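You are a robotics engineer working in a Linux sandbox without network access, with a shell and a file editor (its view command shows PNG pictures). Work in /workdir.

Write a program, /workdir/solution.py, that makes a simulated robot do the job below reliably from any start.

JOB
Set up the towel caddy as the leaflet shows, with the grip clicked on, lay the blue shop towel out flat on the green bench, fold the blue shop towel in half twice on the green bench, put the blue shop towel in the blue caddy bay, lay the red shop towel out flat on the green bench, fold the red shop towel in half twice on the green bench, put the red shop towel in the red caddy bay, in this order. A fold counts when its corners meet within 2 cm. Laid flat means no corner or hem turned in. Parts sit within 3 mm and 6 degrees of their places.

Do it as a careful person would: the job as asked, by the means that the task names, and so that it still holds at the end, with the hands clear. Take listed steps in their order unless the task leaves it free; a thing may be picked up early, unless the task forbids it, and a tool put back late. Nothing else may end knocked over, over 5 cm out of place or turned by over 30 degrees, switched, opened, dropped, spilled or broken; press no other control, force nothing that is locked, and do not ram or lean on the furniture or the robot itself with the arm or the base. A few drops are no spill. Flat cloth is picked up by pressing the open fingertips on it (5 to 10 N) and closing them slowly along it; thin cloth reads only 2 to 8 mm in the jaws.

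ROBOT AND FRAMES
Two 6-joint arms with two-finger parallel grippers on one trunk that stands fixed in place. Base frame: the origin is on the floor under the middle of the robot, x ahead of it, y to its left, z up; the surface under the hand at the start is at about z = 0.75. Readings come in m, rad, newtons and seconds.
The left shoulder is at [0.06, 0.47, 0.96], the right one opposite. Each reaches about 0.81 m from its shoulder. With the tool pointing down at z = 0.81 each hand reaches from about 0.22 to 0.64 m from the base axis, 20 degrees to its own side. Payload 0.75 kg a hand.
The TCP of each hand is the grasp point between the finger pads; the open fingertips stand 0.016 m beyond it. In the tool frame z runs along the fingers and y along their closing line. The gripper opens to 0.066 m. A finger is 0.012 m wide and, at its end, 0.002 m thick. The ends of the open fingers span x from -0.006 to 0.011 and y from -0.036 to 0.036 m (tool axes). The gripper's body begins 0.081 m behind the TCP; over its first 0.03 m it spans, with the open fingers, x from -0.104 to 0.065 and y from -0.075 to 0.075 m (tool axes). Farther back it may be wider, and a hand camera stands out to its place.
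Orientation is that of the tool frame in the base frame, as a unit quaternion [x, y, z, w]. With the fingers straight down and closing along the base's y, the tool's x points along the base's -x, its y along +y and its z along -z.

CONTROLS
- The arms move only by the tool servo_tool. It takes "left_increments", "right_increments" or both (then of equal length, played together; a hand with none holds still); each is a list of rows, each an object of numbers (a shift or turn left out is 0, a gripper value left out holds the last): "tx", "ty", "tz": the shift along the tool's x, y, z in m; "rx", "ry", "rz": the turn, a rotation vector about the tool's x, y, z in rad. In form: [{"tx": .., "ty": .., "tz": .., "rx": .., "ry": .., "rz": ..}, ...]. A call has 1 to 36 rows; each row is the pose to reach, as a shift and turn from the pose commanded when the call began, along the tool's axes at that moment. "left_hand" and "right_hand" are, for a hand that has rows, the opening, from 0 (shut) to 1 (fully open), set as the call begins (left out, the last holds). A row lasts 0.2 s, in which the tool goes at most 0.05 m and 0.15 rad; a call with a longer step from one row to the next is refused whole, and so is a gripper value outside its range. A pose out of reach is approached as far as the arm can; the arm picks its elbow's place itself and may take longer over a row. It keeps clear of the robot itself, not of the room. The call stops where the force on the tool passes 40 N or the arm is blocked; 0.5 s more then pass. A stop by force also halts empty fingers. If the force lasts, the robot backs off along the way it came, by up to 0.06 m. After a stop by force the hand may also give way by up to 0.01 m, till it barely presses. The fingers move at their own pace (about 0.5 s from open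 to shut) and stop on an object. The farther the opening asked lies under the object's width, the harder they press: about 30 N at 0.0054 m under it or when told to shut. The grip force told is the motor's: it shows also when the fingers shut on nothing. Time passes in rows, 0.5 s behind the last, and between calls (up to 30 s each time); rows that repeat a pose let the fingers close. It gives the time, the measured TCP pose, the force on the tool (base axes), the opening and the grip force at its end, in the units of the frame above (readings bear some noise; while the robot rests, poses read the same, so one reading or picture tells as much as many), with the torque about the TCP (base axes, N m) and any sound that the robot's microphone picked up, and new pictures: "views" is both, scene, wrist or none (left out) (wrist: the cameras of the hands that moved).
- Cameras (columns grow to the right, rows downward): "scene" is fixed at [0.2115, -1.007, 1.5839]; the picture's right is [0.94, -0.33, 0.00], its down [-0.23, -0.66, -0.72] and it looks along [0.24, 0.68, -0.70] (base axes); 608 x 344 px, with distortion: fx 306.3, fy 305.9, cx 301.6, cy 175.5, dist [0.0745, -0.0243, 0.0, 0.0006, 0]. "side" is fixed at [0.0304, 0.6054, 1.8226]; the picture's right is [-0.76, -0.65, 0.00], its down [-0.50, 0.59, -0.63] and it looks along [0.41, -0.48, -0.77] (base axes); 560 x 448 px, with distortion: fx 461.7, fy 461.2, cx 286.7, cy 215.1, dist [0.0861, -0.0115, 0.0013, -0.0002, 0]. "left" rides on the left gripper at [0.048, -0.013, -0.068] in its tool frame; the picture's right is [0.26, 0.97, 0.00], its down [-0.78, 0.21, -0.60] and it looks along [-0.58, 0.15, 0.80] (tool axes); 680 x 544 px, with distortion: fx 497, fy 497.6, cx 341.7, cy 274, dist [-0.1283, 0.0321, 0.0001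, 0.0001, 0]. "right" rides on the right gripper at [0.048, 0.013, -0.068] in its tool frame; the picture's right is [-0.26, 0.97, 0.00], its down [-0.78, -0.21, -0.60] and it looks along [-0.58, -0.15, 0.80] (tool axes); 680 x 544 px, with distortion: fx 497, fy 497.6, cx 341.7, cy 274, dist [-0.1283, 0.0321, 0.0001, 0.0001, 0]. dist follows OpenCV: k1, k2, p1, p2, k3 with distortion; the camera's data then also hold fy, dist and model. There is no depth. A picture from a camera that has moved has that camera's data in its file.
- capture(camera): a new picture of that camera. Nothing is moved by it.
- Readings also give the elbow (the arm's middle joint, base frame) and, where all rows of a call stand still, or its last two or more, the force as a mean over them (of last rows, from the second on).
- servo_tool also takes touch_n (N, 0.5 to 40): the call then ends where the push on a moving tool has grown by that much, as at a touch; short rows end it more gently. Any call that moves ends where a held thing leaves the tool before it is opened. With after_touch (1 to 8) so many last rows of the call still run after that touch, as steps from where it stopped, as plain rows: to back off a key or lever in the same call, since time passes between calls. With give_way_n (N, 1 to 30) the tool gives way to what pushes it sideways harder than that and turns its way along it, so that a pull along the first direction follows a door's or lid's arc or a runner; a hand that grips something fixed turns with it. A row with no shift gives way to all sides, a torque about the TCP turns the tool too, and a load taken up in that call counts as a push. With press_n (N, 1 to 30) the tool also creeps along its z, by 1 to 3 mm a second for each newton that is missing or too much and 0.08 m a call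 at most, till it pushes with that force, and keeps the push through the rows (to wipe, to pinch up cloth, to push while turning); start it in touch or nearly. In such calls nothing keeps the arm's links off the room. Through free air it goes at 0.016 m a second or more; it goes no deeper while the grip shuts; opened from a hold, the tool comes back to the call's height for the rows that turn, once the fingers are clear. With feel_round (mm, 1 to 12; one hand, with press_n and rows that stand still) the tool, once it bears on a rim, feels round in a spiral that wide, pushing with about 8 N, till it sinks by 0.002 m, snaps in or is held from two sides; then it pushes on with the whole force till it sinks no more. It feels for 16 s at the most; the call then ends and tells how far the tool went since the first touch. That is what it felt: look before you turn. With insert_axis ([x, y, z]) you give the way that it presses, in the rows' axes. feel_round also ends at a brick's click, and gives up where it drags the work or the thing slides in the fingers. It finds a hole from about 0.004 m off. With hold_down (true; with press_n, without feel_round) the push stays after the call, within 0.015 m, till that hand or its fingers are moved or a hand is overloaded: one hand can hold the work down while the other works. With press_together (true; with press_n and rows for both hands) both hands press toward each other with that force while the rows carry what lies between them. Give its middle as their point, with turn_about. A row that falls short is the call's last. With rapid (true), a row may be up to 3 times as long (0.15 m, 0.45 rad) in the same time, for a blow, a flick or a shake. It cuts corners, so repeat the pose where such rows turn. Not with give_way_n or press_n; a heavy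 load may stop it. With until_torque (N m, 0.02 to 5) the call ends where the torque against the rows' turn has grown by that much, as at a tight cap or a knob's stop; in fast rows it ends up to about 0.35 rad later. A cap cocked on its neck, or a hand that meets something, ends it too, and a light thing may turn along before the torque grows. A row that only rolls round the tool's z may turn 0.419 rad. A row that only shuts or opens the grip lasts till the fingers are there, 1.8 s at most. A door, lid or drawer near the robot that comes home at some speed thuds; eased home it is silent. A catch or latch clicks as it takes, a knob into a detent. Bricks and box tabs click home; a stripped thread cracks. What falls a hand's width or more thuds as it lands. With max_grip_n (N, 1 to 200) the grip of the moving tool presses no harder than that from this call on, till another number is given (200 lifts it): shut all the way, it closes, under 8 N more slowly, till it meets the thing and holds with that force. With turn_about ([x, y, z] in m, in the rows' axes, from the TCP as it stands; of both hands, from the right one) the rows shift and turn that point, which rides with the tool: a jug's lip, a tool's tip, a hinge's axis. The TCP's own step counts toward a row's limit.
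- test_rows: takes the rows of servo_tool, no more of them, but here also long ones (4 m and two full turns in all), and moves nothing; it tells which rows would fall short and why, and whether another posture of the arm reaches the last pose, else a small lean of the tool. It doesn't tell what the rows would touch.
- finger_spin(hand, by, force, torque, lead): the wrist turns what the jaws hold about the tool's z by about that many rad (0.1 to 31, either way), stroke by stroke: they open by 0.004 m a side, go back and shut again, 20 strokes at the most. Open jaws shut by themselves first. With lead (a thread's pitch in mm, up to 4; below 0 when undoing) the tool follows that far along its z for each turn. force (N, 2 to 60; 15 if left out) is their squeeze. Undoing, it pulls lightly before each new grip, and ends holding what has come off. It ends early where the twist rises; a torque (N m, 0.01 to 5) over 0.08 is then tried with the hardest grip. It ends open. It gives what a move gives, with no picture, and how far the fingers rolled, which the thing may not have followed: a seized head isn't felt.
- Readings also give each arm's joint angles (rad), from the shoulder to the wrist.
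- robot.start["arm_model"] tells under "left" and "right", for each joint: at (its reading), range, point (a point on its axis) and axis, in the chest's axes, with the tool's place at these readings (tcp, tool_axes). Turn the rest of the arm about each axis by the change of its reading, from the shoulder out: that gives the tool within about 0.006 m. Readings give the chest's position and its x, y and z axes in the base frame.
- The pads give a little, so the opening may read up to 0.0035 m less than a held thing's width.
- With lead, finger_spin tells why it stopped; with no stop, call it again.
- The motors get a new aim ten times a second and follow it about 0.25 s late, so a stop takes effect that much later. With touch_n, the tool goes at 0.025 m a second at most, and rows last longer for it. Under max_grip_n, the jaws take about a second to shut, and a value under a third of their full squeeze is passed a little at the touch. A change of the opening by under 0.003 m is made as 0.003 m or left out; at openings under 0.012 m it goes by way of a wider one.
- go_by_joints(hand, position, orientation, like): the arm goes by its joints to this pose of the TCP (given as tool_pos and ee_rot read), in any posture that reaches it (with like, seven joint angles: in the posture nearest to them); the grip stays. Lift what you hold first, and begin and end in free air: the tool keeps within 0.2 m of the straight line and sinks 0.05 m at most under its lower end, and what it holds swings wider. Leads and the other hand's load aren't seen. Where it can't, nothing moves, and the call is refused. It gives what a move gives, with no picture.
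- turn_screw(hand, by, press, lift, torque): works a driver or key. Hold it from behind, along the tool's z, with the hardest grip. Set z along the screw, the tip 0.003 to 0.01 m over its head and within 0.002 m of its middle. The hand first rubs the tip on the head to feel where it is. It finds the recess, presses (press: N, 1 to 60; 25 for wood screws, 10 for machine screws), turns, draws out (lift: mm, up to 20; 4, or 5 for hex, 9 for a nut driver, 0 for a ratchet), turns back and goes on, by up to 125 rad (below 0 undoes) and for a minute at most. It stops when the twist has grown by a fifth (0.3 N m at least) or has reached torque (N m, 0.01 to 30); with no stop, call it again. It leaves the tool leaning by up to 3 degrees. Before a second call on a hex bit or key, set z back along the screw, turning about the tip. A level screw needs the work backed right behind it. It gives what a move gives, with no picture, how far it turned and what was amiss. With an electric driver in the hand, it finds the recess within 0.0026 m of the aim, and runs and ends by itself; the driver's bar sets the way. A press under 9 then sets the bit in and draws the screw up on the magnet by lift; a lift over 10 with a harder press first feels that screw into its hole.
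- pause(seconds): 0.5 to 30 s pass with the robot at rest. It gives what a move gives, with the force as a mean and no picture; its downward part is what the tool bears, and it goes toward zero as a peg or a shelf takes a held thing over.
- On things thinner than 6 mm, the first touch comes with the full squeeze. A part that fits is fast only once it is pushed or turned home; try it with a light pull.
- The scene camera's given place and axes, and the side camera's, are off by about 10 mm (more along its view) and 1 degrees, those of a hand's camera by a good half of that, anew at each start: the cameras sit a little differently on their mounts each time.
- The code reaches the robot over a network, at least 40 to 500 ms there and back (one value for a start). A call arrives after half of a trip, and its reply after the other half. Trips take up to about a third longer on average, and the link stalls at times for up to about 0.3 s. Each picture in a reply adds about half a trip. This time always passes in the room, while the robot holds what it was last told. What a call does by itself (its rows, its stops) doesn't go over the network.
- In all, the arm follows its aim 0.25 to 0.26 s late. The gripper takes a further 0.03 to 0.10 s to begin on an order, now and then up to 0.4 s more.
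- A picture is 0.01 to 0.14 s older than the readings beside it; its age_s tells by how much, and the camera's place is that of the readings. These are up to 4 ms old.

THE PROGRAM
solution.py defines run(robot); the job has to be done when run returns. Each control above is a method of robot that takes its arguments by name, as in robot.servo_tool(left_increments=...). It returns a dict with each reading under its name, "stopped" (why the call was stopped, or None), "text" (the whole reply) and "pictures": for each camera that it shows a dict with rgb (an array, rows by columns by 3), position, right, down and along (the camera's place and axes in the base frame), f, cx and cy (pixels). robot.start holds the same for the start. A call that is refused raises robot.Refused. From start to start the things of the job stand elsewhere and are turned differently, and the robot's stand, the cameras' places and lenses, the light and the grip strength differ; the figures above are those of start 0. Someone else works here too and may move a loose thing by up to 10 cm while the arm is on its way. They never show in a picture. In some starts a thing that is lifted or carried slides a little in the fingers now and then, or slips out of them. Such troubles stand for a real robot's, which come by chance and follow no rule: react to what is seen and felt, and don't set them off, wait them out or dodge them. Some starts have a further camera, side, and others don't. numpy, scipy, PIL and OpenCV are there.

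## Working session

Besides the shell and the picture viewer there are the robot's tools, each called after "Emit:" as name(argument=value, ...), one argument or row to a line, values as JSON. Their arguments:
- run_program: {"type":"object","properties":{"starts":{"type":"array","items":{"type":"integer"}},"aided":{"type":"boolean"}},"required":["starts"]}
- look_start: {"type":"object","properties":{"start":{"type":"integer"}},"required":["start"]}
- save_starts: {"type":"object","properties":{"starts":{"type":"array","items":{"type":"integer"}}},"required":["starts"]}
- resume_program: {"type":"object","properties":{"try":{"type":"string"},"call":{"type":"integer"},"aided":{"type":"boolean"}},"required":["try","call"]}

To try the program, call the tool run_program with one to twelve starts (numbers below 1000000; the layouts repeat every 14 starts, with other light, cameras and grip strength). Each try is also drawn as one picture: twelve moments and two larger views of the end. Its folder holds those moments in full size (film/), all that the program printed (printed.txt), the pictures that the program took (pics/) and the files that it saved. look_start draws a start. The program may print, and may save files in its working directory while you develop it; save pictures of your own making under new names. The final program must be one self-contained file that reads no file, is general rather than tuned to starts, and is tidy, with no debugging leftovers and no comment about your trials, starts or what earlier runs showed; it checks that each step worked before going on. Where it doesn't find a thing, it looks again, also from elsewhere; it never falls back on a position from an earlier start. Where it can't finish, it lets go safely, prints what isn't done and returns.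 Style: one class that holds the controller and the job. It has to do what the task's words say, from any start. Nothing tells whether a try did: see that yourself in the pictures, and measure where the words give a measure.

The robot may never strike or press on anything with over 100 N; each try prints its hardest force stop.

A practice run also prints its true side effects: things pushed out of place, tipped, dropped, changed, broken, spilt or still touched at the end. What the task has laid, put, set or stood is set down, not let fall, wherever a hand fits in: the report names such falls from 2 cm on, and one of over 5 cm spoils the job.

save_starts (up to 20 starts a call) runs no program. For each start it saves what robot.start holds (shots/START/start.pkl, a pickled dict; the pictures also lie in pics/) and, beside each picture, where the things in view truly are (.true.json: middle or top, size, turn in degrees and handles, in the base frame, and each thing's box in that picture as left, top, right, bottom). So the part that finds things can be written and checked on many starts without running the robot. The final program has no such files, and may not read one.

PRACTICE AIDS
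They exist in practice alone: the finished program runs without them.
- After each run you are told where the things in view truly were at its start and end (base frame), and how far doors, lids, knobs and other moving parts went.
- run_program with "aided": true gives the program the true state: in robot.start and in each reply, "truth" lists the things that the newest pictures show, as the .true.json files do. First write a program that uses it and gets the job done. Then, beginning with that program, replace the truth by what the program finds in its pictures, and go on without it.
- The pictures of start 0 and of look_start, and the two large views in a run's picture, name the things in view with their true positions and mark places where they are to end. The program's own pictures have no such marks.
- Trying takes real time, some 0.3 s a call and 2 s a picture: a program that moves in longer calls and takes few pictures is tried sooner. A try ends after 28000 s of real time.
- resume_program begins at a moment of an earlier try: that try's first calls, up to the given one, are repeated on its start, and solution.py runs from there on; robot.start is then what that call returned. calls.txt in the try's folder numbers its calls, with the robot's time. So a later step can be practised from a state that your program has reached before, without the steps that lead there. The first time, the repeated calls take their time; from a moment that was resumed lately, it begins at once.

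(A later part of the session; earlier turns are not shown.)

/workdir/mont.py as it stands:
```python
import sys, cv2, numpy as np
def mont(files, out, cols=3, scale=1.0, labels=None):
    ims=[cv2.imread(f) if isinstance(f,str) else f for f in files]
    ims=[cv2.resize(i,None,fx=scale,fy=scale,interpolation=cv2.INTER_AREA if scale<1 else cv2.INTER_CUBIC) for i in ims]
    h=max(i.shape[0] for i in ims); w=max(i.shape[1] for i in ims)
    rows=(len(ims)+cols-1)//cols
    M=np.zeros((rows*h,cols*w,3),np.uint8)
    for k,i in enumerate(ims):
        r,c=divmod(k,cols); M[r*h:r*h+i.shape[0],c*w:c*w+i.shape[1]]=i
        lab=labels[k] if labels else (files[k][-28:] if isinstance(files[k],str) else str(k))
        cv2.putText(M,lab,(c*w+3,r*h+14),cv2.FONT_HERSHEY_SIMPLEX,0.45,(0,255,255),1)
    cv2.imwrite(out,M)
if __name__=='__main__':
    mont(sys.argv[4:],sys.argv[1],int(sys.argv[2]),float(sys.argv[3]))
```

```bash
cd /workdir; cat t36.py; for s in 54 56 57 59 62; do grep -E "SEEN red|pairs|slide" runs/059_start$s/log.txt | awk '/SEEN red/{f=1} f' | sed -e 's/sides.*TRUE/TRUE/' | cut -c1-190 | head -5; echo; done
```

```text
# offline: hem choice on saved views
from dev import *
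import sys
class T(TowelJob):
    def log(s,*a): pass
def load(run,n,colour):
    fs=[f for f in sorted(glob.glob(f'runs/{run}/views/*.pkl')) if int(f[-7:-4])<=n][-3:]
    L=[loadview(f) for f in fs]; V=[l[0] for l in L]; Tr=L[-1][3]; Tr=Tr['things'] if isinstance(Tr,dict) else Tr
    t=[t for t in Tr if t['name']==colour+' shop towel'][0]
    s=T.__new__(T); s.chance=np.random.default_rng(0)
    return s,s.outline_towel(colour,V,np.array(t['centre'])),np.array(t['own_corners'])
def name(c,C):
    d=np.linalg.norm(C[:,:2]-c.point[:2],axis=1); return str(d.argmin()) if d.min()<.02 else '?'
if __name__=='__main__':
  for a in sys.argv[1:]:
    run,n,c=a.split(':'); s,t,C=load(run,int(n),c)
    cs=s.corners_of(t)[:5]; h=s.choose_hem(t,0)
    print(a,[(name(k,C),round(float(k.doubt),1),int(k.covered[1]),int(k.covered[-1])) for k in cs],h and ([name(k,C) for k in h[0]],h[1],round(float(wrap(-np.pi/2-bearing(h[0][1].point-h[0][0].point))),2)))
[269 405s] SEEN red area 0.273 TRUE [[[396, 220, 2], [456, 223, 1], [594, 300, 1], [478, 359, 1]], 0.28, 0.797, 'maxd', 214]
[269 405s] pairs [[2.2, [0.478, 0.359], [0.595, 0.307]], [3.5, [0.478, 0.359], [0.401, 0.227]], [3.6, [0.442, 0.327], [0.595, 0.307]]]
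[277 414s] slide left 13 -45.8 0.0 0.00163
[287 434s] SEEN red area 0.307 TRUE [[[293, 23, 11], [343, -10, 4], [492, 6, 1], [476, 78, 1]], 0.31, 0.792, 'maxd', 200]
[287 434s] pairs []

[271 398s] SEEN red area 0.272 TRUE [[[396, 221, 2], [456, 223, 1], [594, 300, 1], [478, 359, 1]], 0.28, 0.797, 'maxd', 213]
[271 398s] pairs [[2.0, [0.475, 0.358], [0.591, 0.307]], [3.3, [0.475, 0.358], [0.395, 0.222]], [3.5, [0.439, 0.326], [0.591, 0.307]]]
[279 407s] slide left 13 -45.8 0.0 0.00196
[289 426s] SEEN red area 0.303 TRUE [[[289, 5, 4], [346, -15, 4], [491, 9, 1], [473, 80, 1]], 0.3, 0.791, 'maxd', 202]
[289 426s] pairs [[4.4, [0.47, 0.0802], [0.289, 0.00466]], [4.5, [0.47, 0.0802], [0.529, -0.021]], [4.8, [0.421, 0.0821], [0.529, -0.021]]]

[268 406s] SEEN red area 0.272 TRUE [[[396, 221, 2], [456, 223, 1], [594, 300, 1], [478, 359, 1]], 0.28, 0.797, 'maxd', 213]
[268 406s] pairs [[2.5, [0.488, 0.35], [0.603, 0.298]], [2.9, [0.45, 0.32], [0.603, 0.298]], [4.8, [0.435, 0.268], [0.603, 0.298]]]
[276 415s] slide left 13 -45.8 0.0 0.00125
[286 434s] SEEN red area 0.306 TRUE [[[285, 23, 6], [337, -3, 4], [485, 13, 1], [470, 84, 1]], 0.31, 0.791, 'maxd', 200]
[286 434s] pairs [[3.5, [0.425, 0.0833], [0.529, -0.0236]], [3.8, [0.473, 0.0778], [0.529, -0.0236]], [4.7, [0.473, 0.0778], [0.29, 0.0187]]]

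[274 517s] SEEN red area 0.272 TRUE [[[396, 220, 2], [456, 223, 1], [594, 300, 1], [478, 359, 1]], 0.28, 0.797, 'maxd', 214]
[274 517s] pairs [[1.9, [0.478, 0.361], [0.593, 0.311]], [3.1, [0.478, 0.361], [0.398, 0.225]], [3.1, [0.441, 0.329], [0.593, 0.311]]]
[282 529s] slide left 13 -45.8 0.0 0.00157
[292 552s] SEEN red area 0.306 TRUE [[[285, 9, 16], [344, -21, 4], [488, 7, 1], [468, 78, 1]], 0.31, 0.791, 'maxd', 204]
[292 552s] pairs []

[271 455s] SEEN red area 0.27 TRUE [[[396, 220, 2], [456, 223, 1], [594, 300, 1], [478, 359, 1]], 0.28, 0.797, 'maxd', 214]
[271 455s] pairs [[2.0, [0.479, 0.359], [0.596, 0.308]], [3.3, [0.443, 0.328], [0.596, 0.308]], [3.4, [0.479, 0.359], [0.403, 0.227]]]
[279 466s] slide left 13 -45.8 0.0 0.00248
[289 487s] SEEN red area 0.303 TRUE [[[284, 9, 6], [337, -11, 4], [484, 8, 1], [470, 77, 1]], 0.31, 0.791, 'maxd', 200]
[289 487s] pairs [[5.0, [0.473, 0.0785], [0.294, 0.0151]], [5.8, [0.423, 0.0835], [0.294, 0.0151]]]
```

```bash
cd /workdir; python3 - <<'E'
import glob
from mont import mont
S=[('059',54,'269'),('059',54,'287'),('059',56,'289'),('060',71,'105'),('060',72,'105'),('060',76,'105')]
mont([f'runs/{r}_start{s}/o_{n}.png' for r,s,n in S],'v/a.png',3,1.25,[f'{r} {s} {n}' for r,s,n in S])
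E
grep -E "slide" runs/060_start7[156]/log.txt
```

```text
runs/060_start71/log.txt:[53 95s] slide left 13 0.0 0.0 0.00249
runs/060_start71/log.txt:[95 156s] slide left 13 -31.5 0.0 0.0
runs/060_start75/log.txt:[53 109s] slide left 13 0.0 0.0 0.0014
runs/060_start75/log.txt:[95 181s] slide left 13 -63.0 0.0 -0.00228
runs/060_start76/log.txt:[53 90s] slide left 13 0.0 0.0 0.00297
runs/060_start76/log.txt:[95 151s] slide left 13 -63.0 0.0 0.0
```

View /workdir/v/a.png

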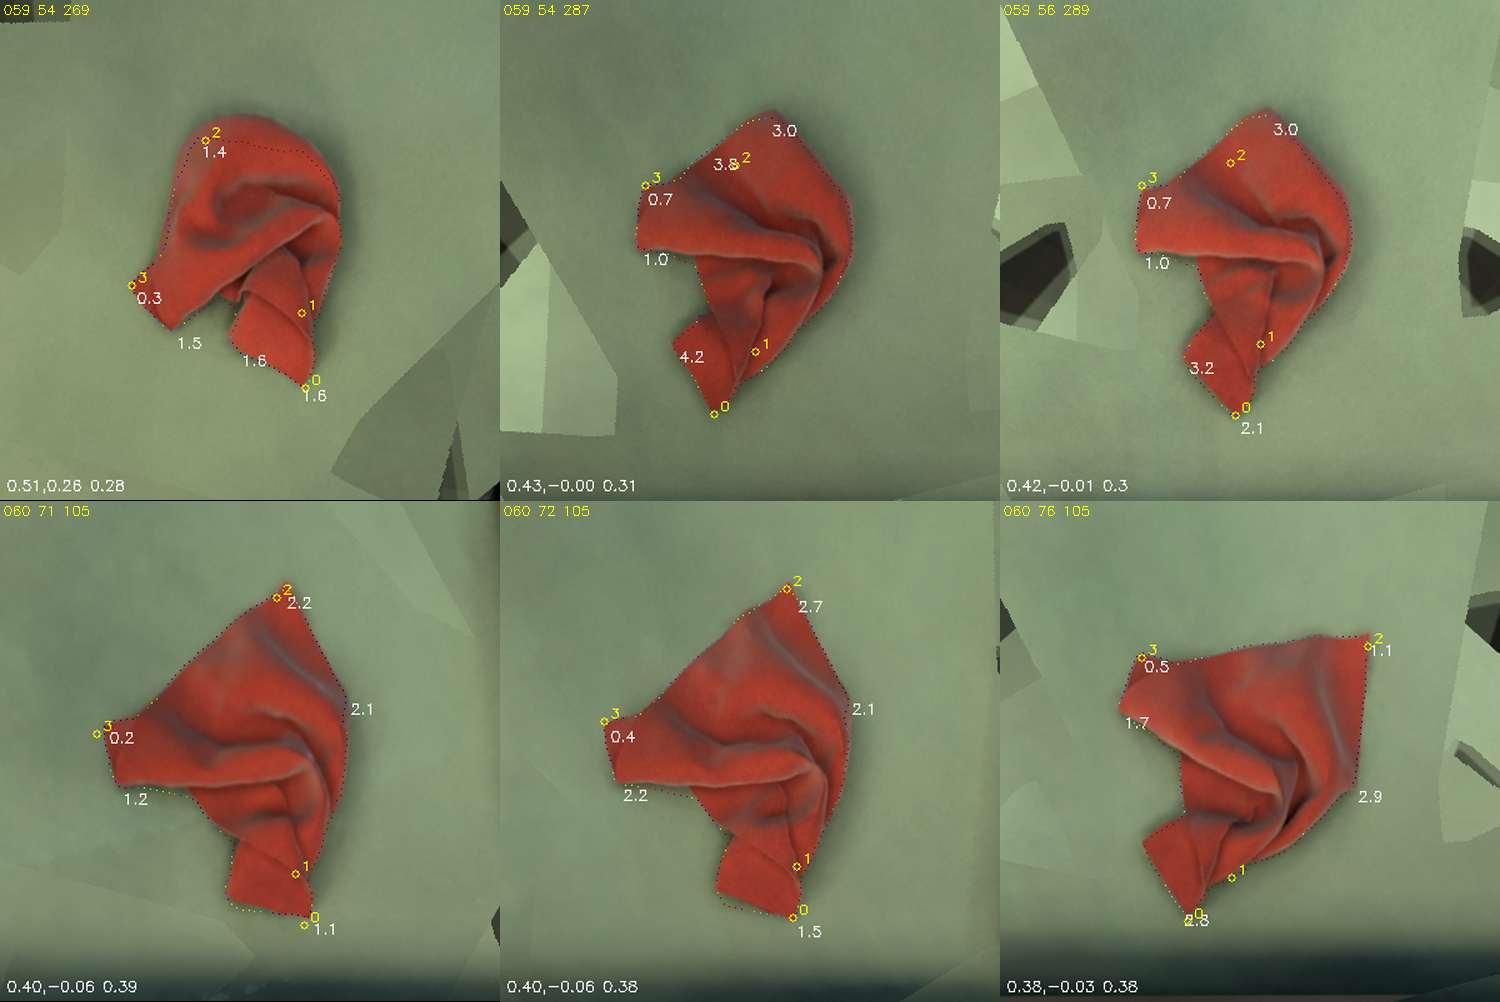

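```bash
cd /workdir; sed -i 's/int(k.covered\[1\]),int(k.covered\[-1\])/int(1000*k.covered[1]),int(1000*k.covered[-1])/' t36.py; python3 t36.py $(for s in 65 66 67 68 69 70 71 72 75 76; do echo 060_start$s:87:red; done) 060_start75:105:red 060_start76:105:red 060_start71:105:red; for s in 53 55 58 60 61 63; do grep -E "SEEN blue|pairs|slide" runs/059_start$s/log.txt | sed -e 's/sides.*TRUE/TRUE/' | cut -c1-170 | sed -n 2,6p; echo; done
```

```text
060_start65:87:red [('3', 0.2, 0, 6), ('0', 1.5, 0, 3), ('?', 1.5, 0, 50), ('?', 1.6, 15, 0), ('?', 2.6, 0, 0)] (['3', '0'], -1, 0.39)
060_start66:87:red [('3', 0.3, 0, 10), ('?', 1.0, 16, 0), ('?', 1.0, 0, 51), ('0', 1.2, 0, 0), ('2', 2.4, 0, 0)] (['3', '0'], -1, 0.42)
060_start67:87:red [('?', 0.8, 0, 51), ('?', 0.9, 12, 0), ('0', 1.0, 0, 0), ('3', 1.3, 0, 9), ('?', 2.3, 0, 0)] (['?', '0'], -1, 0.25)
060_start68:87:red [('3', 0.7, 0, 9), ('?', 0.9, 14, 0), ('?', 1.0, 1, 42), ('0', 1.2, 0, 0), ('?', 2.3, 0, 1)] (['3', '0'], -1, 0.39)
060_start69:87:red [('3', 0.2, 0, 7), ('0', 1.0, 1, 1), ('?', 1.5, 0, 48), ('?', 2.0, 18, 0), ('2', 2.6, 0, 0)] (['3', '0'], -1, 0.39)
060_start70:87:red [('3', 0.4, 0, 8), ('?', 0.9, 13, 0), ('0', 0.9, 0, 1), ('?', 1.2, 0, 50), ('2', 2.4, 0, 0)] (['3', '0'], -1, 0.38)
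060_start71:87:red [('3', 0.4, 0, 12), ('0', 1.2, 0, 0), ('?', 1.2, 14, 0), ('?', 1.2, 0, 50), ('2', 2.6, 0, 0)] (['3', '0'], -1, 0.4)
060_start72:87:red [('3', 0.3, 0, 4), ('0', 1.0, 0, 3), ('?', 1.4, 0, 49), ('?', 1.9, 18, 0), ('?', 2.4, 2, 0)] (['3', '0'], -1, 0.39)
060_start75:87:red [('?', 0.8, 0, 50), ('?', 1.0, 11, 0), ('0', 1.1, 0, 1), ('3', 1.2, 0, 9), ('?', 2.3, 0, 0)] (['3', '0'], -1, 0.39)
060_start76:87:red [('3', 0.1, 0, 12), ('0', 1.3, 0, 2), ('?', 1.4, 0, 47), ('?', 1.6, 17, 0), ('2', 2.6, 0, 0)] (['3', '0'], -1, 0.39)
060_start75:105:red [('3', 0.6, 0, 26), ('2', 0.9, 0, 0), ('?', 1.2, 20, 1), ('0', 2.1, 0, 0), ('?', 2.7, 0, 0)] (['3', '2'], 1, -0.07)
060_start76:105:red [('3', 0.4, 0, 24), ('2', 1.1, 0, 0), ('?', 1.6, 14, 1), ('0', 2.8, 0, 0), ('?', 3.1, 0, 6)] (['3', '2'], 1, -0.07)
060_start71:105:red [('3', 0.1, 0, 31), ('0', 1.1, 11, 1), ('?', 1.4, 20, 0), ('2', 2.1, 0, 0), ('?', 2.1, 1, 7)] (['3', '0'], -1, 0.76)
[45 93s] pairs [[2.1, [0.376, 0.222], [0.246, 0.114]], [3.9, [0.296, 0.344], [0.246, 0.114]], [4.7, [0.296, 0.344], [0.376, 0.222]]]
[53 104s] slide left 13 45.8 0.0 -0.0
[63 125s] SEEN blue area 0.247 TRUE [[[324, 91, 1], [354, -17, 2], [432, -124, 1], [463, 51, 1]], 0.26, 0.801, 'maxd', 241]
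[63 125s] pairs [[2.5, [0.464, 0.0498], [0.434, -0.12]], [4.4, [0.322, 0.0892], [0.464, 0.0498]]]
[99 181s] SEEN blue area 0.918 TRUE [[[293, 137, 2], [295, -133, 10], [555, -146, 10], [546, 119, 11]], 0.92, 0.765, 'maxd', 386]

[45 94s] pairs [[4.5, [0.378, 0.217], [0.248, 0.109]], [6.0, [0.259, 0.322], [0.248, 0.109]], [6.8, [0.259, 0.322], [0.378, 0.217]]]
[53 104s] slide left 13 45.8 0.0 0.00119
[63 125s] SEEN blue area 0.243 TRUE [[[325, 92, 1], [354, -10, 1], [432, -120, 1], [458, 56, 1]], 0.26, 0.806, 'maxd', 237]
[63 125s] pairs [[4.2, [0.46, 0.0506], [0.434, -0.12]], [5.9, [0.323, 0.0878], [0.434, -0.12]], [6.7, [0.323, 0.0878], [0.46, 0.0506]]]
[99 180s] SEEN blue area 0.933 TRUE [[[293, 142, 2], [295, -129, 4], [556, -145, 11], [558, 120, 10]], 0.95, 0.763, 'maxd', 389]

[45 84s] pairs [[3.3, [0.374, 0.222], [0.243, 0.112]], [5.5, [0.255, 0.326], [0.243, 0.112]], [6.4, [0.255, 0.326], [0.374, 0.222]]]
[53 93s] slide left 13 45.8 0.0 0.00218
[63 112s] SEEN blue area 0.246 TRUE [[[325, 92, 1], [353, -10, 1], [430, -119, 1], [459, 54, 1]], 0.26, 0.806, 'maxd', 236]
[63 112s] pairs [[2.2, [0.456, 0.0531], [0.428, -0.117]], [4.6, [0.319, 0.0912], [0.428, -0.117]], [5.4, [0.319, 0.0912], [0.456, 0.0531]]]
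[96 160s] SEEN blue area 0.956 TRUE [[[293, 141, 2], [293, -130, 4], [557, -146, 6], [560, 122, 10]], 0.97, 0.763, 'maxd', 390]

[45 96s] pairs [[4.4, [0.378, 0.218], [0.246, 0.11]]]
[53 107s] slide left 13 45.8 0.0 0.00294
[63 128s] SEEN blue area 0.248 TRUE [[[330, 92, 1], [356, -15, 1], [434, -121, 1], [461, 54, 1]], 0.26, 0.801, 'maxd', 237]
[63 128s] pairs [[3.0, [0.461, 0.0504], [0.435, -0.121]], [5.2, [0.316, 0.0871], [0.435, -0.121]], [5.8, [0.316, 0.0871], [0.461, 0.0504]]]
[99 185s] SEEN blue area 0.948 TRUE [[[291, 144, 2], [288, -126, 6], [550, -148, 7], [558, 119, 12]], 0.96, 0.763, 'maxd', 390]

[45 86s] pairs [[3.2, [0.373, 0.223], [0.243, 0.114]], [5.4, [0.256, 0.327], [0.243, 0.114]], [6.6, [0.256, 0.327], [0.373, 0.223]]]
[53 95s] slide left 13 45.8 0.0 0.000754
[63 114s] SEEN blue area 0.247 TRUE [[[322, 88, 1], [355, -11, 1], [432, -121, 1], [465, 53, 1]], 0.26, 0.803, 'maxd', 236]
[63 114s] pairs [[2.6, [0.462, 0.052], [0.429, -0.118]], [4.8, [0.317, 0.087], [0.429, -0.118]], [6.0, [0.317, 0.087], [0.462, 0.052]]]
[96 162s] SEEN blue area 0.936 TRUE [[[294, 138, 2], [295, -132, 2], [558, -149, 8], [562, 119, 10]], 0.95, 0.762, 'maxd', 390]

[45 82s] pairs [[4.1, [0.38, 0.216], [0.249, 0.107]]]
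[53 90s] slide left 13 45.8 0.0 0.0
[63 109s] SEEN blue area 0.243 TRUE [[[338, 91, 1], [350, -8, 1], [430, -117, 1], [454, 59, 1]], 0.25, 0.805, 'maxd', 227]
[63 109s] pairs [[4.2, [0.457, 0.0522], [0.434, -0.119]]]
[96 155s] SEEN blue area 0.948 TRUE [[[291, 150, 2], [288, -122, 3], [551, -140, 6], [554, 126, 12]], 0.97, 0.763, 'maxd', 390]
```

```bash
cd /workdir; python3 t36.py $(for s in 53 55 58 60 61 63 54 56; do echo 059_start$s:45:blue 059_start$s:63:blue; done); python3 - <<'E'
import glob
from mont import mont
F=sorted(glob.glob('runs/059_start58/o_*.png'))[:3]+sorted(glob.glob('runs/059_start56/o_*.png'))[1:4]
mont(F,'v/a.png',3,1.25)
E
```

```text
059_start53:45:blue [('3', 0.4, 3, 0), ('2', 0.5, 0, 0), ('?', 2.1, 0, 0), ('?', 3.2, 0, 1), ('?', 5.1, 0, 2)] (['3', '2'], 1, 0.89)
059_start53:63:blue [('2', 0.6, 0, 0), ('3', 1.0, 2, 0), ('0', 1.2, 0, 41), ('?', 4.3, 1, 0), ('?', 4.6, 10, 0)] (['3', '2'], 1, 0.16)
059_start55:45:blue [('3', 1.3, 3, 0), ('2', 1.9, 0, 0), ('?', 3.1, 0, 0), ('?', 4.0, 0, 0), ('?', 4.7, 0, 0)] (['3', '2'], 1, 0.88)
059_start55:63:blue [('3', 1.4, 1, 0), ('2', 1.5, 0, 0), ('0', 2.6, 0, 18), ('?', 3.0, 0, 24), ('?', 4.6, 1, 0)] (['3', '2'], 1, 0.16)
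059_start58:45:blue [('2', 0.8, 0, 0), ('3', 1.0, 3, 0), ('?', 3.0, 1, 0), ('?', 3.2, 0, 18), ('?', 3.9, 1, 0)] (['3', '2'], 1, 0.88)
059_start58:63:blue [('2', 0.6, 0, 0), ('3', 0.7, 0, 0), ('0', 2.1, 0, 17), ('?', 4.3, 1, 0), ('?', 6.6, 1, 0)] (['3', '2'], 1, 0.17)
059_start60:45:blue [('3', 1.2, 3, 0), ('2', 1.4, 0, 0), ('?', 3.4, 1, 1), ('?', 4.3, 1, 0), ('?', 4.4, 0, 0)] (['3', '2'], 1, 0.88)
059_start60:63:blue [('2', 0.9, 0, 0), ('3', 0.9, 1, 0), ('0', 2.4, 0, 0), ('?', 5.6, 10, 3), ('1', 6.6, 20, 11)] (['3', '2'], 1, 0.16)
059_start61:45:blue [('2', 0.9, 0, 0), ('3', 1.0, 3, 0), ('?', 3.0, 1, 2), ('?', 3.9, 1, 0), ('0', 4.2, 0, 33)] (['3', '2'], 1, 0.87)
059_start61:63:blue [('2', 0.6, 0, 0), ('3', 1.0, 0, 0), ('0', 2.5, 0, 14), ('?', 3.1, 0, 11), ('?', 4.2, 0, 0)] (['3', '2'], 1, 0.19)
059_start63:45:blue [('3', 1.0, 2, 0), ('2', 1.5, 0, 0), ('?', 3.1, 0, 1), ('?', 3.9, 2, 0), ('0', 4.3, 0, 34)] (['3', '2'], 1, 0.89)
059_start63:63:blue [('2', 1.4, 0, 0), ('3', 1.5, 0, 0), ('0', 3.2, 0, 3), ('?', 4.7, 9, 1), ('?', 4.9, 2, 0)] (['3', '2'], 1, 0.14)
059_start54:45:blue [('2', 0.4, 0, 0), ('3', 0.6, 3, 0), ('?', 3.0, 1, 0), ('?', 3.3, 1, 0), ('?', 4.1, 0, 0)] (['3', '2'], 1, 0.88)
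059_start54:63:blue [('2', 0.7, 1, 0), ('3', 1.1, 0, 0), ('?', 3.6, 1, 0), ('0', 4.0, 0, 11), ('?', 4.5, 1, 7)] (['3', '2'], 1, 0.17)
059_start56:45:blue [('3', 0.4, 3, 0), ('2', 0.6, 0, 0), ('?', 2.8, 2, 0), ('?', 3.4, 1, 0), ('0', 4.0, 0, 36)] (['3', '2'], 1, 0.88)
059_start56:63:blue [('2', 0.6, 0, 0), ('3', 1.0, 0, 0), ('0', 3.0, 0, 5), ('?', 4.3, 3, 2), ('?', 4.4, 1, 0)] (['3', '2'], 1, 0.16)
```

View /workdir/v/a.png

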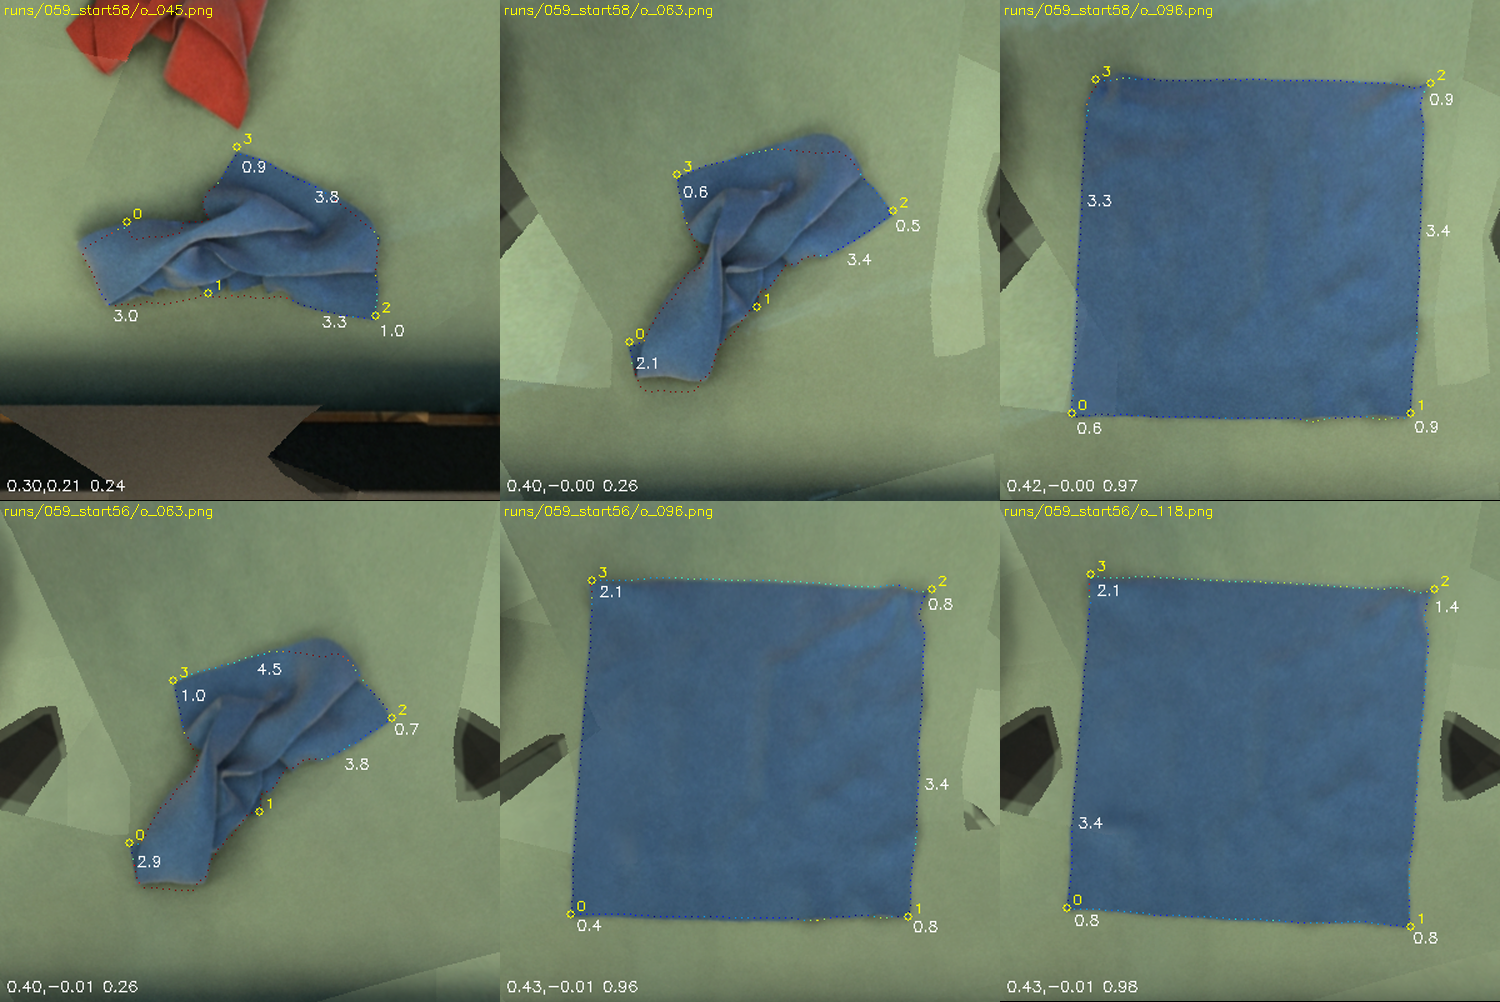

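```bash
cd /workdir; for s in 53 54 55 56 57 58 59 60 61 62 63 64; do echo "$s $(grep -oE "'tease': \w+" runs/059_start$s/log.txt|head -1) $(grep -E "pinched" runs/059_start$s/log.txt | head -1 | cut -c10-120) $(grep -E "SEEN blue" runs/059_start$s/log.txt | sed -n 3,5p | sed -e 's/.*TRUE \[\[\[//' -e 's/\]\], 0.*//' -e 's/\], \[/|/g' | awk -F'|' '{split($1,a,",");split($2,b,",");split($3,c,",");split($4,d,","); printf "z(%d %d %d %d) ",a[3],b[3],c[3],d[3]}')"; done; grep -E "swept|smooth" runs/059_start5[3468]/log.txt | head -16 | cut -c1-150
```

```text
53 'tease': True  pinched None [[[1.3, -0.893, 0.122], 0.0016, 0.45], [[4.1, -1.0, 0.565], 0.0019, 0.45]] z(2 10 10 11) z(1 4 8 10) z(1 4 8 10) 
54 'tease': False  pinched None [[[-3.1, -1.4, 0.788], 0.0022, 0.45], [[1.6, 0.11, 0.796], 0.0018, 0.45]] z(2 3 6 1) z(3 1 6 1) z(3 1 4 1) 
55 'tease': True  pinched None [[[-0.151, -0.691, -1.2], 0.0016, 0.45], [[-0.808, -0.333, 1.0], 0.0016, 0.45]] z(2 4 11 10) z(2 1 9 12) z(2 1 4 7) 
56 'tease': False  pinched None [[[-0.00406, -1.1, 0.234], 0.0022, 0.45], [[2.1, 0.0761, 0.954], 0.002, 0.45]] z(2 4 6 2) z(2 1 5 1) z(2 1 4 1) 
57 'tease': False  pinched None [[[0.933, -1.3, 0.191], 0.0039, 0.5], [[-0.858, -0.985, -0.756], 0.0017, 0.4]] z(2 7 7 2) z(2 1 7 1) z(2 1 5 1) 
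58 'tease': True  pinched None [[[-0.424, -3.1, 1.7], 0.0017, 0.45], [[0.839, -3.3, 0.633], 0.002, 0.45]] z(2 4 6 10) z(2 1 6 11) z(2 1 5 6) 
59 'tease': False  pinched None [[[0.62, -1.9, 1.3], 0.0021, 0.55], [[0.918, -1.6, 1.1], 0.0023, 0.3]] z(2 3 12 2) z(2 1 9 1) z(2 1 6 1) 
60 'tease': True  pinched None [[[1.2, -1.9, 2.5], 0.0019, 0.45], [[4.3, -1.7, 1.7], 0.0017, 0.45]] z(2 6 7 12) z(2 1 7 13) z(2 1 6 7) 
61 'tease': True  pinched None [[[-1.8, -0.587, 0.038], 0.0018, 0.45], [[1.3, -1.9, 0.367], 0.0018, 0.45]] z(2 2 8 10) z(2 1 7 10) z(2 1 4 6) 
62 'tease': False  pinched None [[[-3.2, -1.3, 0.635], 0.0022, 0.45], [[0.407, -0.758, 0.774], 0.0016, 0.45]] z(2 3 11 1) z(2 1 9 1) z(2 1 5 1) 
63 'tease': True  pinched None [[[-0.538, -1.0, -0.503], 0.0018, 0.45], [[1.7, -3.6, 0.328], 0.0018, 0.45]] z(2 3 6 12) z(2 1 6 11) z(2 1 6 7) 
64 'tease': False  pinched None [[[-1.6, -0.9, 1.5], 0.0021, 0.45], [[1.2, -0.27, 1.6], 0.0017, 0.45]] z(2 3 7 2) z(2 1 7 1) z(1 1 6 1) 
runs/059_start53/log.txt:[118 217s] smooth [0.45, 0.1]
runs/059_start53/log.txt:[131 238s] swept [[[-0.589, 1.1, 0.294], 0.064], [[1.3, 1.9, 1.2], 0.064]]
runs/059_start53/log.txt:[140 254s] smooth [0.35, 0.35]
runs/059_start53/log.txt:[153 272s] swept [[[-0.897, -2.5, -0.668], 0.064], [[-2.4, 3.2, 1.3], 0.064]]
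runs/059_start53/log.txt:[268 472s] swept [[[3.1, -0.356, 0.446], 0.0076]]
runs/059_start54/log.txt:[96 159s] smooth [0.4, 0.2]
runs/059_start54/log.txt:[109 175s] swept [[[1.0, -1.2, 0.954], 0.0641], [[1.7, -0.319, 2.4], 0.0637]]
runs/059_start54/log.txt:[118 190s] smooth [0.35, 0.35]
runs/059_start54/log.txt:[131 206s] swept [[[-2.4, -2.3, 0.761], 0.0641], [[-1.6, 2.4, 2.2], 0.0643]]
runs/059_start54/log.txt:[248 376s] swept [[[1.3, -0.611, 0.763], 0.0072]]
runs/059_start56/log.txt:[96 154s] smooth [0.4, 0.15]
runs/059_start56/log.txt:[109 170s] swept [[[0.56, -0.379, 0.99], 0.0644], [[2.2, 1.6, 2.1], 0.0641]]
runs/059_start56/log.txt:[118 184s] smooth [0.35, 0.35]
runs/059_start56/log.txt:[131 201s] swept [[[-2.0, -3.6, 0.508], 0.0641], [[0.393, 4.0, 1.9], 0.0647]]
runs/059_start56/log.txt:[250 368s] swept [[[0.881, -1.2, 1.1], 0.0034]]
runs/059_start58/log.txt:[96 160s] smooth [0.4, 0.15]
```

```bash
cd /workdir; sed -n 64,82p runs/059_start58/calls.txt | cut -c1-200; echo; sed -n 64,82p runs/059_start56/calls.txt | cut -c1-200; sed -n 1,14p runs/059_start58/log.txt | cut -c1-160 | tail -9;  sed -n 1,40p runs/059_start56/log.txt | grep -vE "unmoved|taut"| cut -c1-160 | sed -n 8,20p
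```

```text
64 115.4 s go_by_joints
65 117.4 s go_by_joints
66 118.4 s servo_tool
67 118.5 s capture
68 118.8 s capture
69 120.1 s servo_tool
70 121.9 s servo_tool
71 123.1 s servo_tool
72 124.9 s servo_tool
73 126.8 s servo_tool
74 127.8 s servo_tool
75 128.8 s servo_tool
76 129.8 s servo_tool
77 130.8 s servo_tool
78 131.8 s servo_tool
79 132.9 s servo_tool
80 133.9 s servo_tool
81 134.9 s servo_tool
82 135.9 s servo_tool

64 111.0 s go_by_joints
65 113.0 s go_by_joints
66 113.9 s servo_tool
67 114.0 s capture
68 114.2 s capture
69 115.5 s servo_tool
70 117.3 s servo_tool
71 118.4 s servo_tool
72 120.2 s servo_tool
73 122.0 s servo_tool
74 123.0 s servo_tool
75 124.0 s servo_tool
76 125.0 s servo_tool
77 125.9 s servo_tool
78 126.9 s servo_tool
79 127.8 s servo_tool
80 128.8 s servo_tool
81 129.8 s servo_tool
82 130.7 s servo_tool
[45 84s] saved blue_45 call 45 00:41:42
[45 84s] pairs [[3.3, [0.374, 0.222], [0.243, 0.112]], [5.5, [0.255, 0.326], [0.243, 0.112]], [6.4, [0.255, 0.326], [0.374, 0.222]]]
[48 88s] unmoved 5148 0.0 24 0.0
[53 93s] slide left 13 45.8 0.0 0.00218
[54 97s] MISS None {'left': [-1.0, 2.0, 6.0]}
[63 112s] SEEN blue area 0.246 sides [38, 240, 65, 229] blur [7.5, 7.0, 3.5, 5.9] doubt [0.5, 0.6, 2.1, 3.4, 6.5] TRUE [[[325, 92, 1], [353, -10, 1], [430, -119
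[63 112s] STATE blue None
[63 112s] saved blue_63 call 63 00:42:31
[63 112s] pairs [[2.2, [0.456, 0.0531], [0.428, -0.117]], [4.6, [0.319, 0.0912], [0.428, -0.117]], [5.4, [0.319, 0.0912], [0.456, 0.0531]]]
[53 90s] slide left 13 45.8 0.0 0.000968
[63 108s] SEEN blue area 0.246 sides [48, 221, 66, 226] blur [6.9, 6.5, 2.6, 5.8] doubt [0.7, 1.0, 2.9, 3.8, 4.5] TRUE [[[330, 86, 1], [355, -18, 1], [430, -124
[63 108s] pairs [[2.8, [0.457, 0.0492], [0.43, -0.121]], [5.3, [0.324, 0.0842], [0.43, -0.121]], [6.4, [0.324, 0.0842], [0.457, 0.0492]]]
[63 108s] STATE blue None
[63 108s] saved blue_63 call 63 00:42:58
[63 108s] pairs [[2.8, [0.457, 0.0492], [0.43, -0.121]], [5.3, [0.324, 0.0842], [0.43, -0.121]], [6.4, [0.324, 0.0842], [0.457, 0.0492]]]
[71 118s] pinched None [[[-0.00406, -1.1, 0.234], 0.0022, 0.45], [[2.1, 0.0761, 0.954], 0.002, 0.45]]
[83 132s] hanging 126.0 [0.0022, 0.002]
[96 154s] SEEN blue area 0.947 sides [268, 258, 266, 267] blur [1.3, 0.6, 2.6, 0.4] doubt [0.4, 0.8, 0.8, 2.1, 3.4] TRUE [[[295, 137, 2], [293, -133, 4], [555, 
[96 154s] STATE blue 0
[96 154s] saved blue_96 call 96 00:44:27
[96 154s] smooth [0.4, 0.15]
[109 170s] swept [[[0.56, -0.379, 0.99], 0.0644], [[2.2, 1.6, 2.1], 0.0641]]
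```

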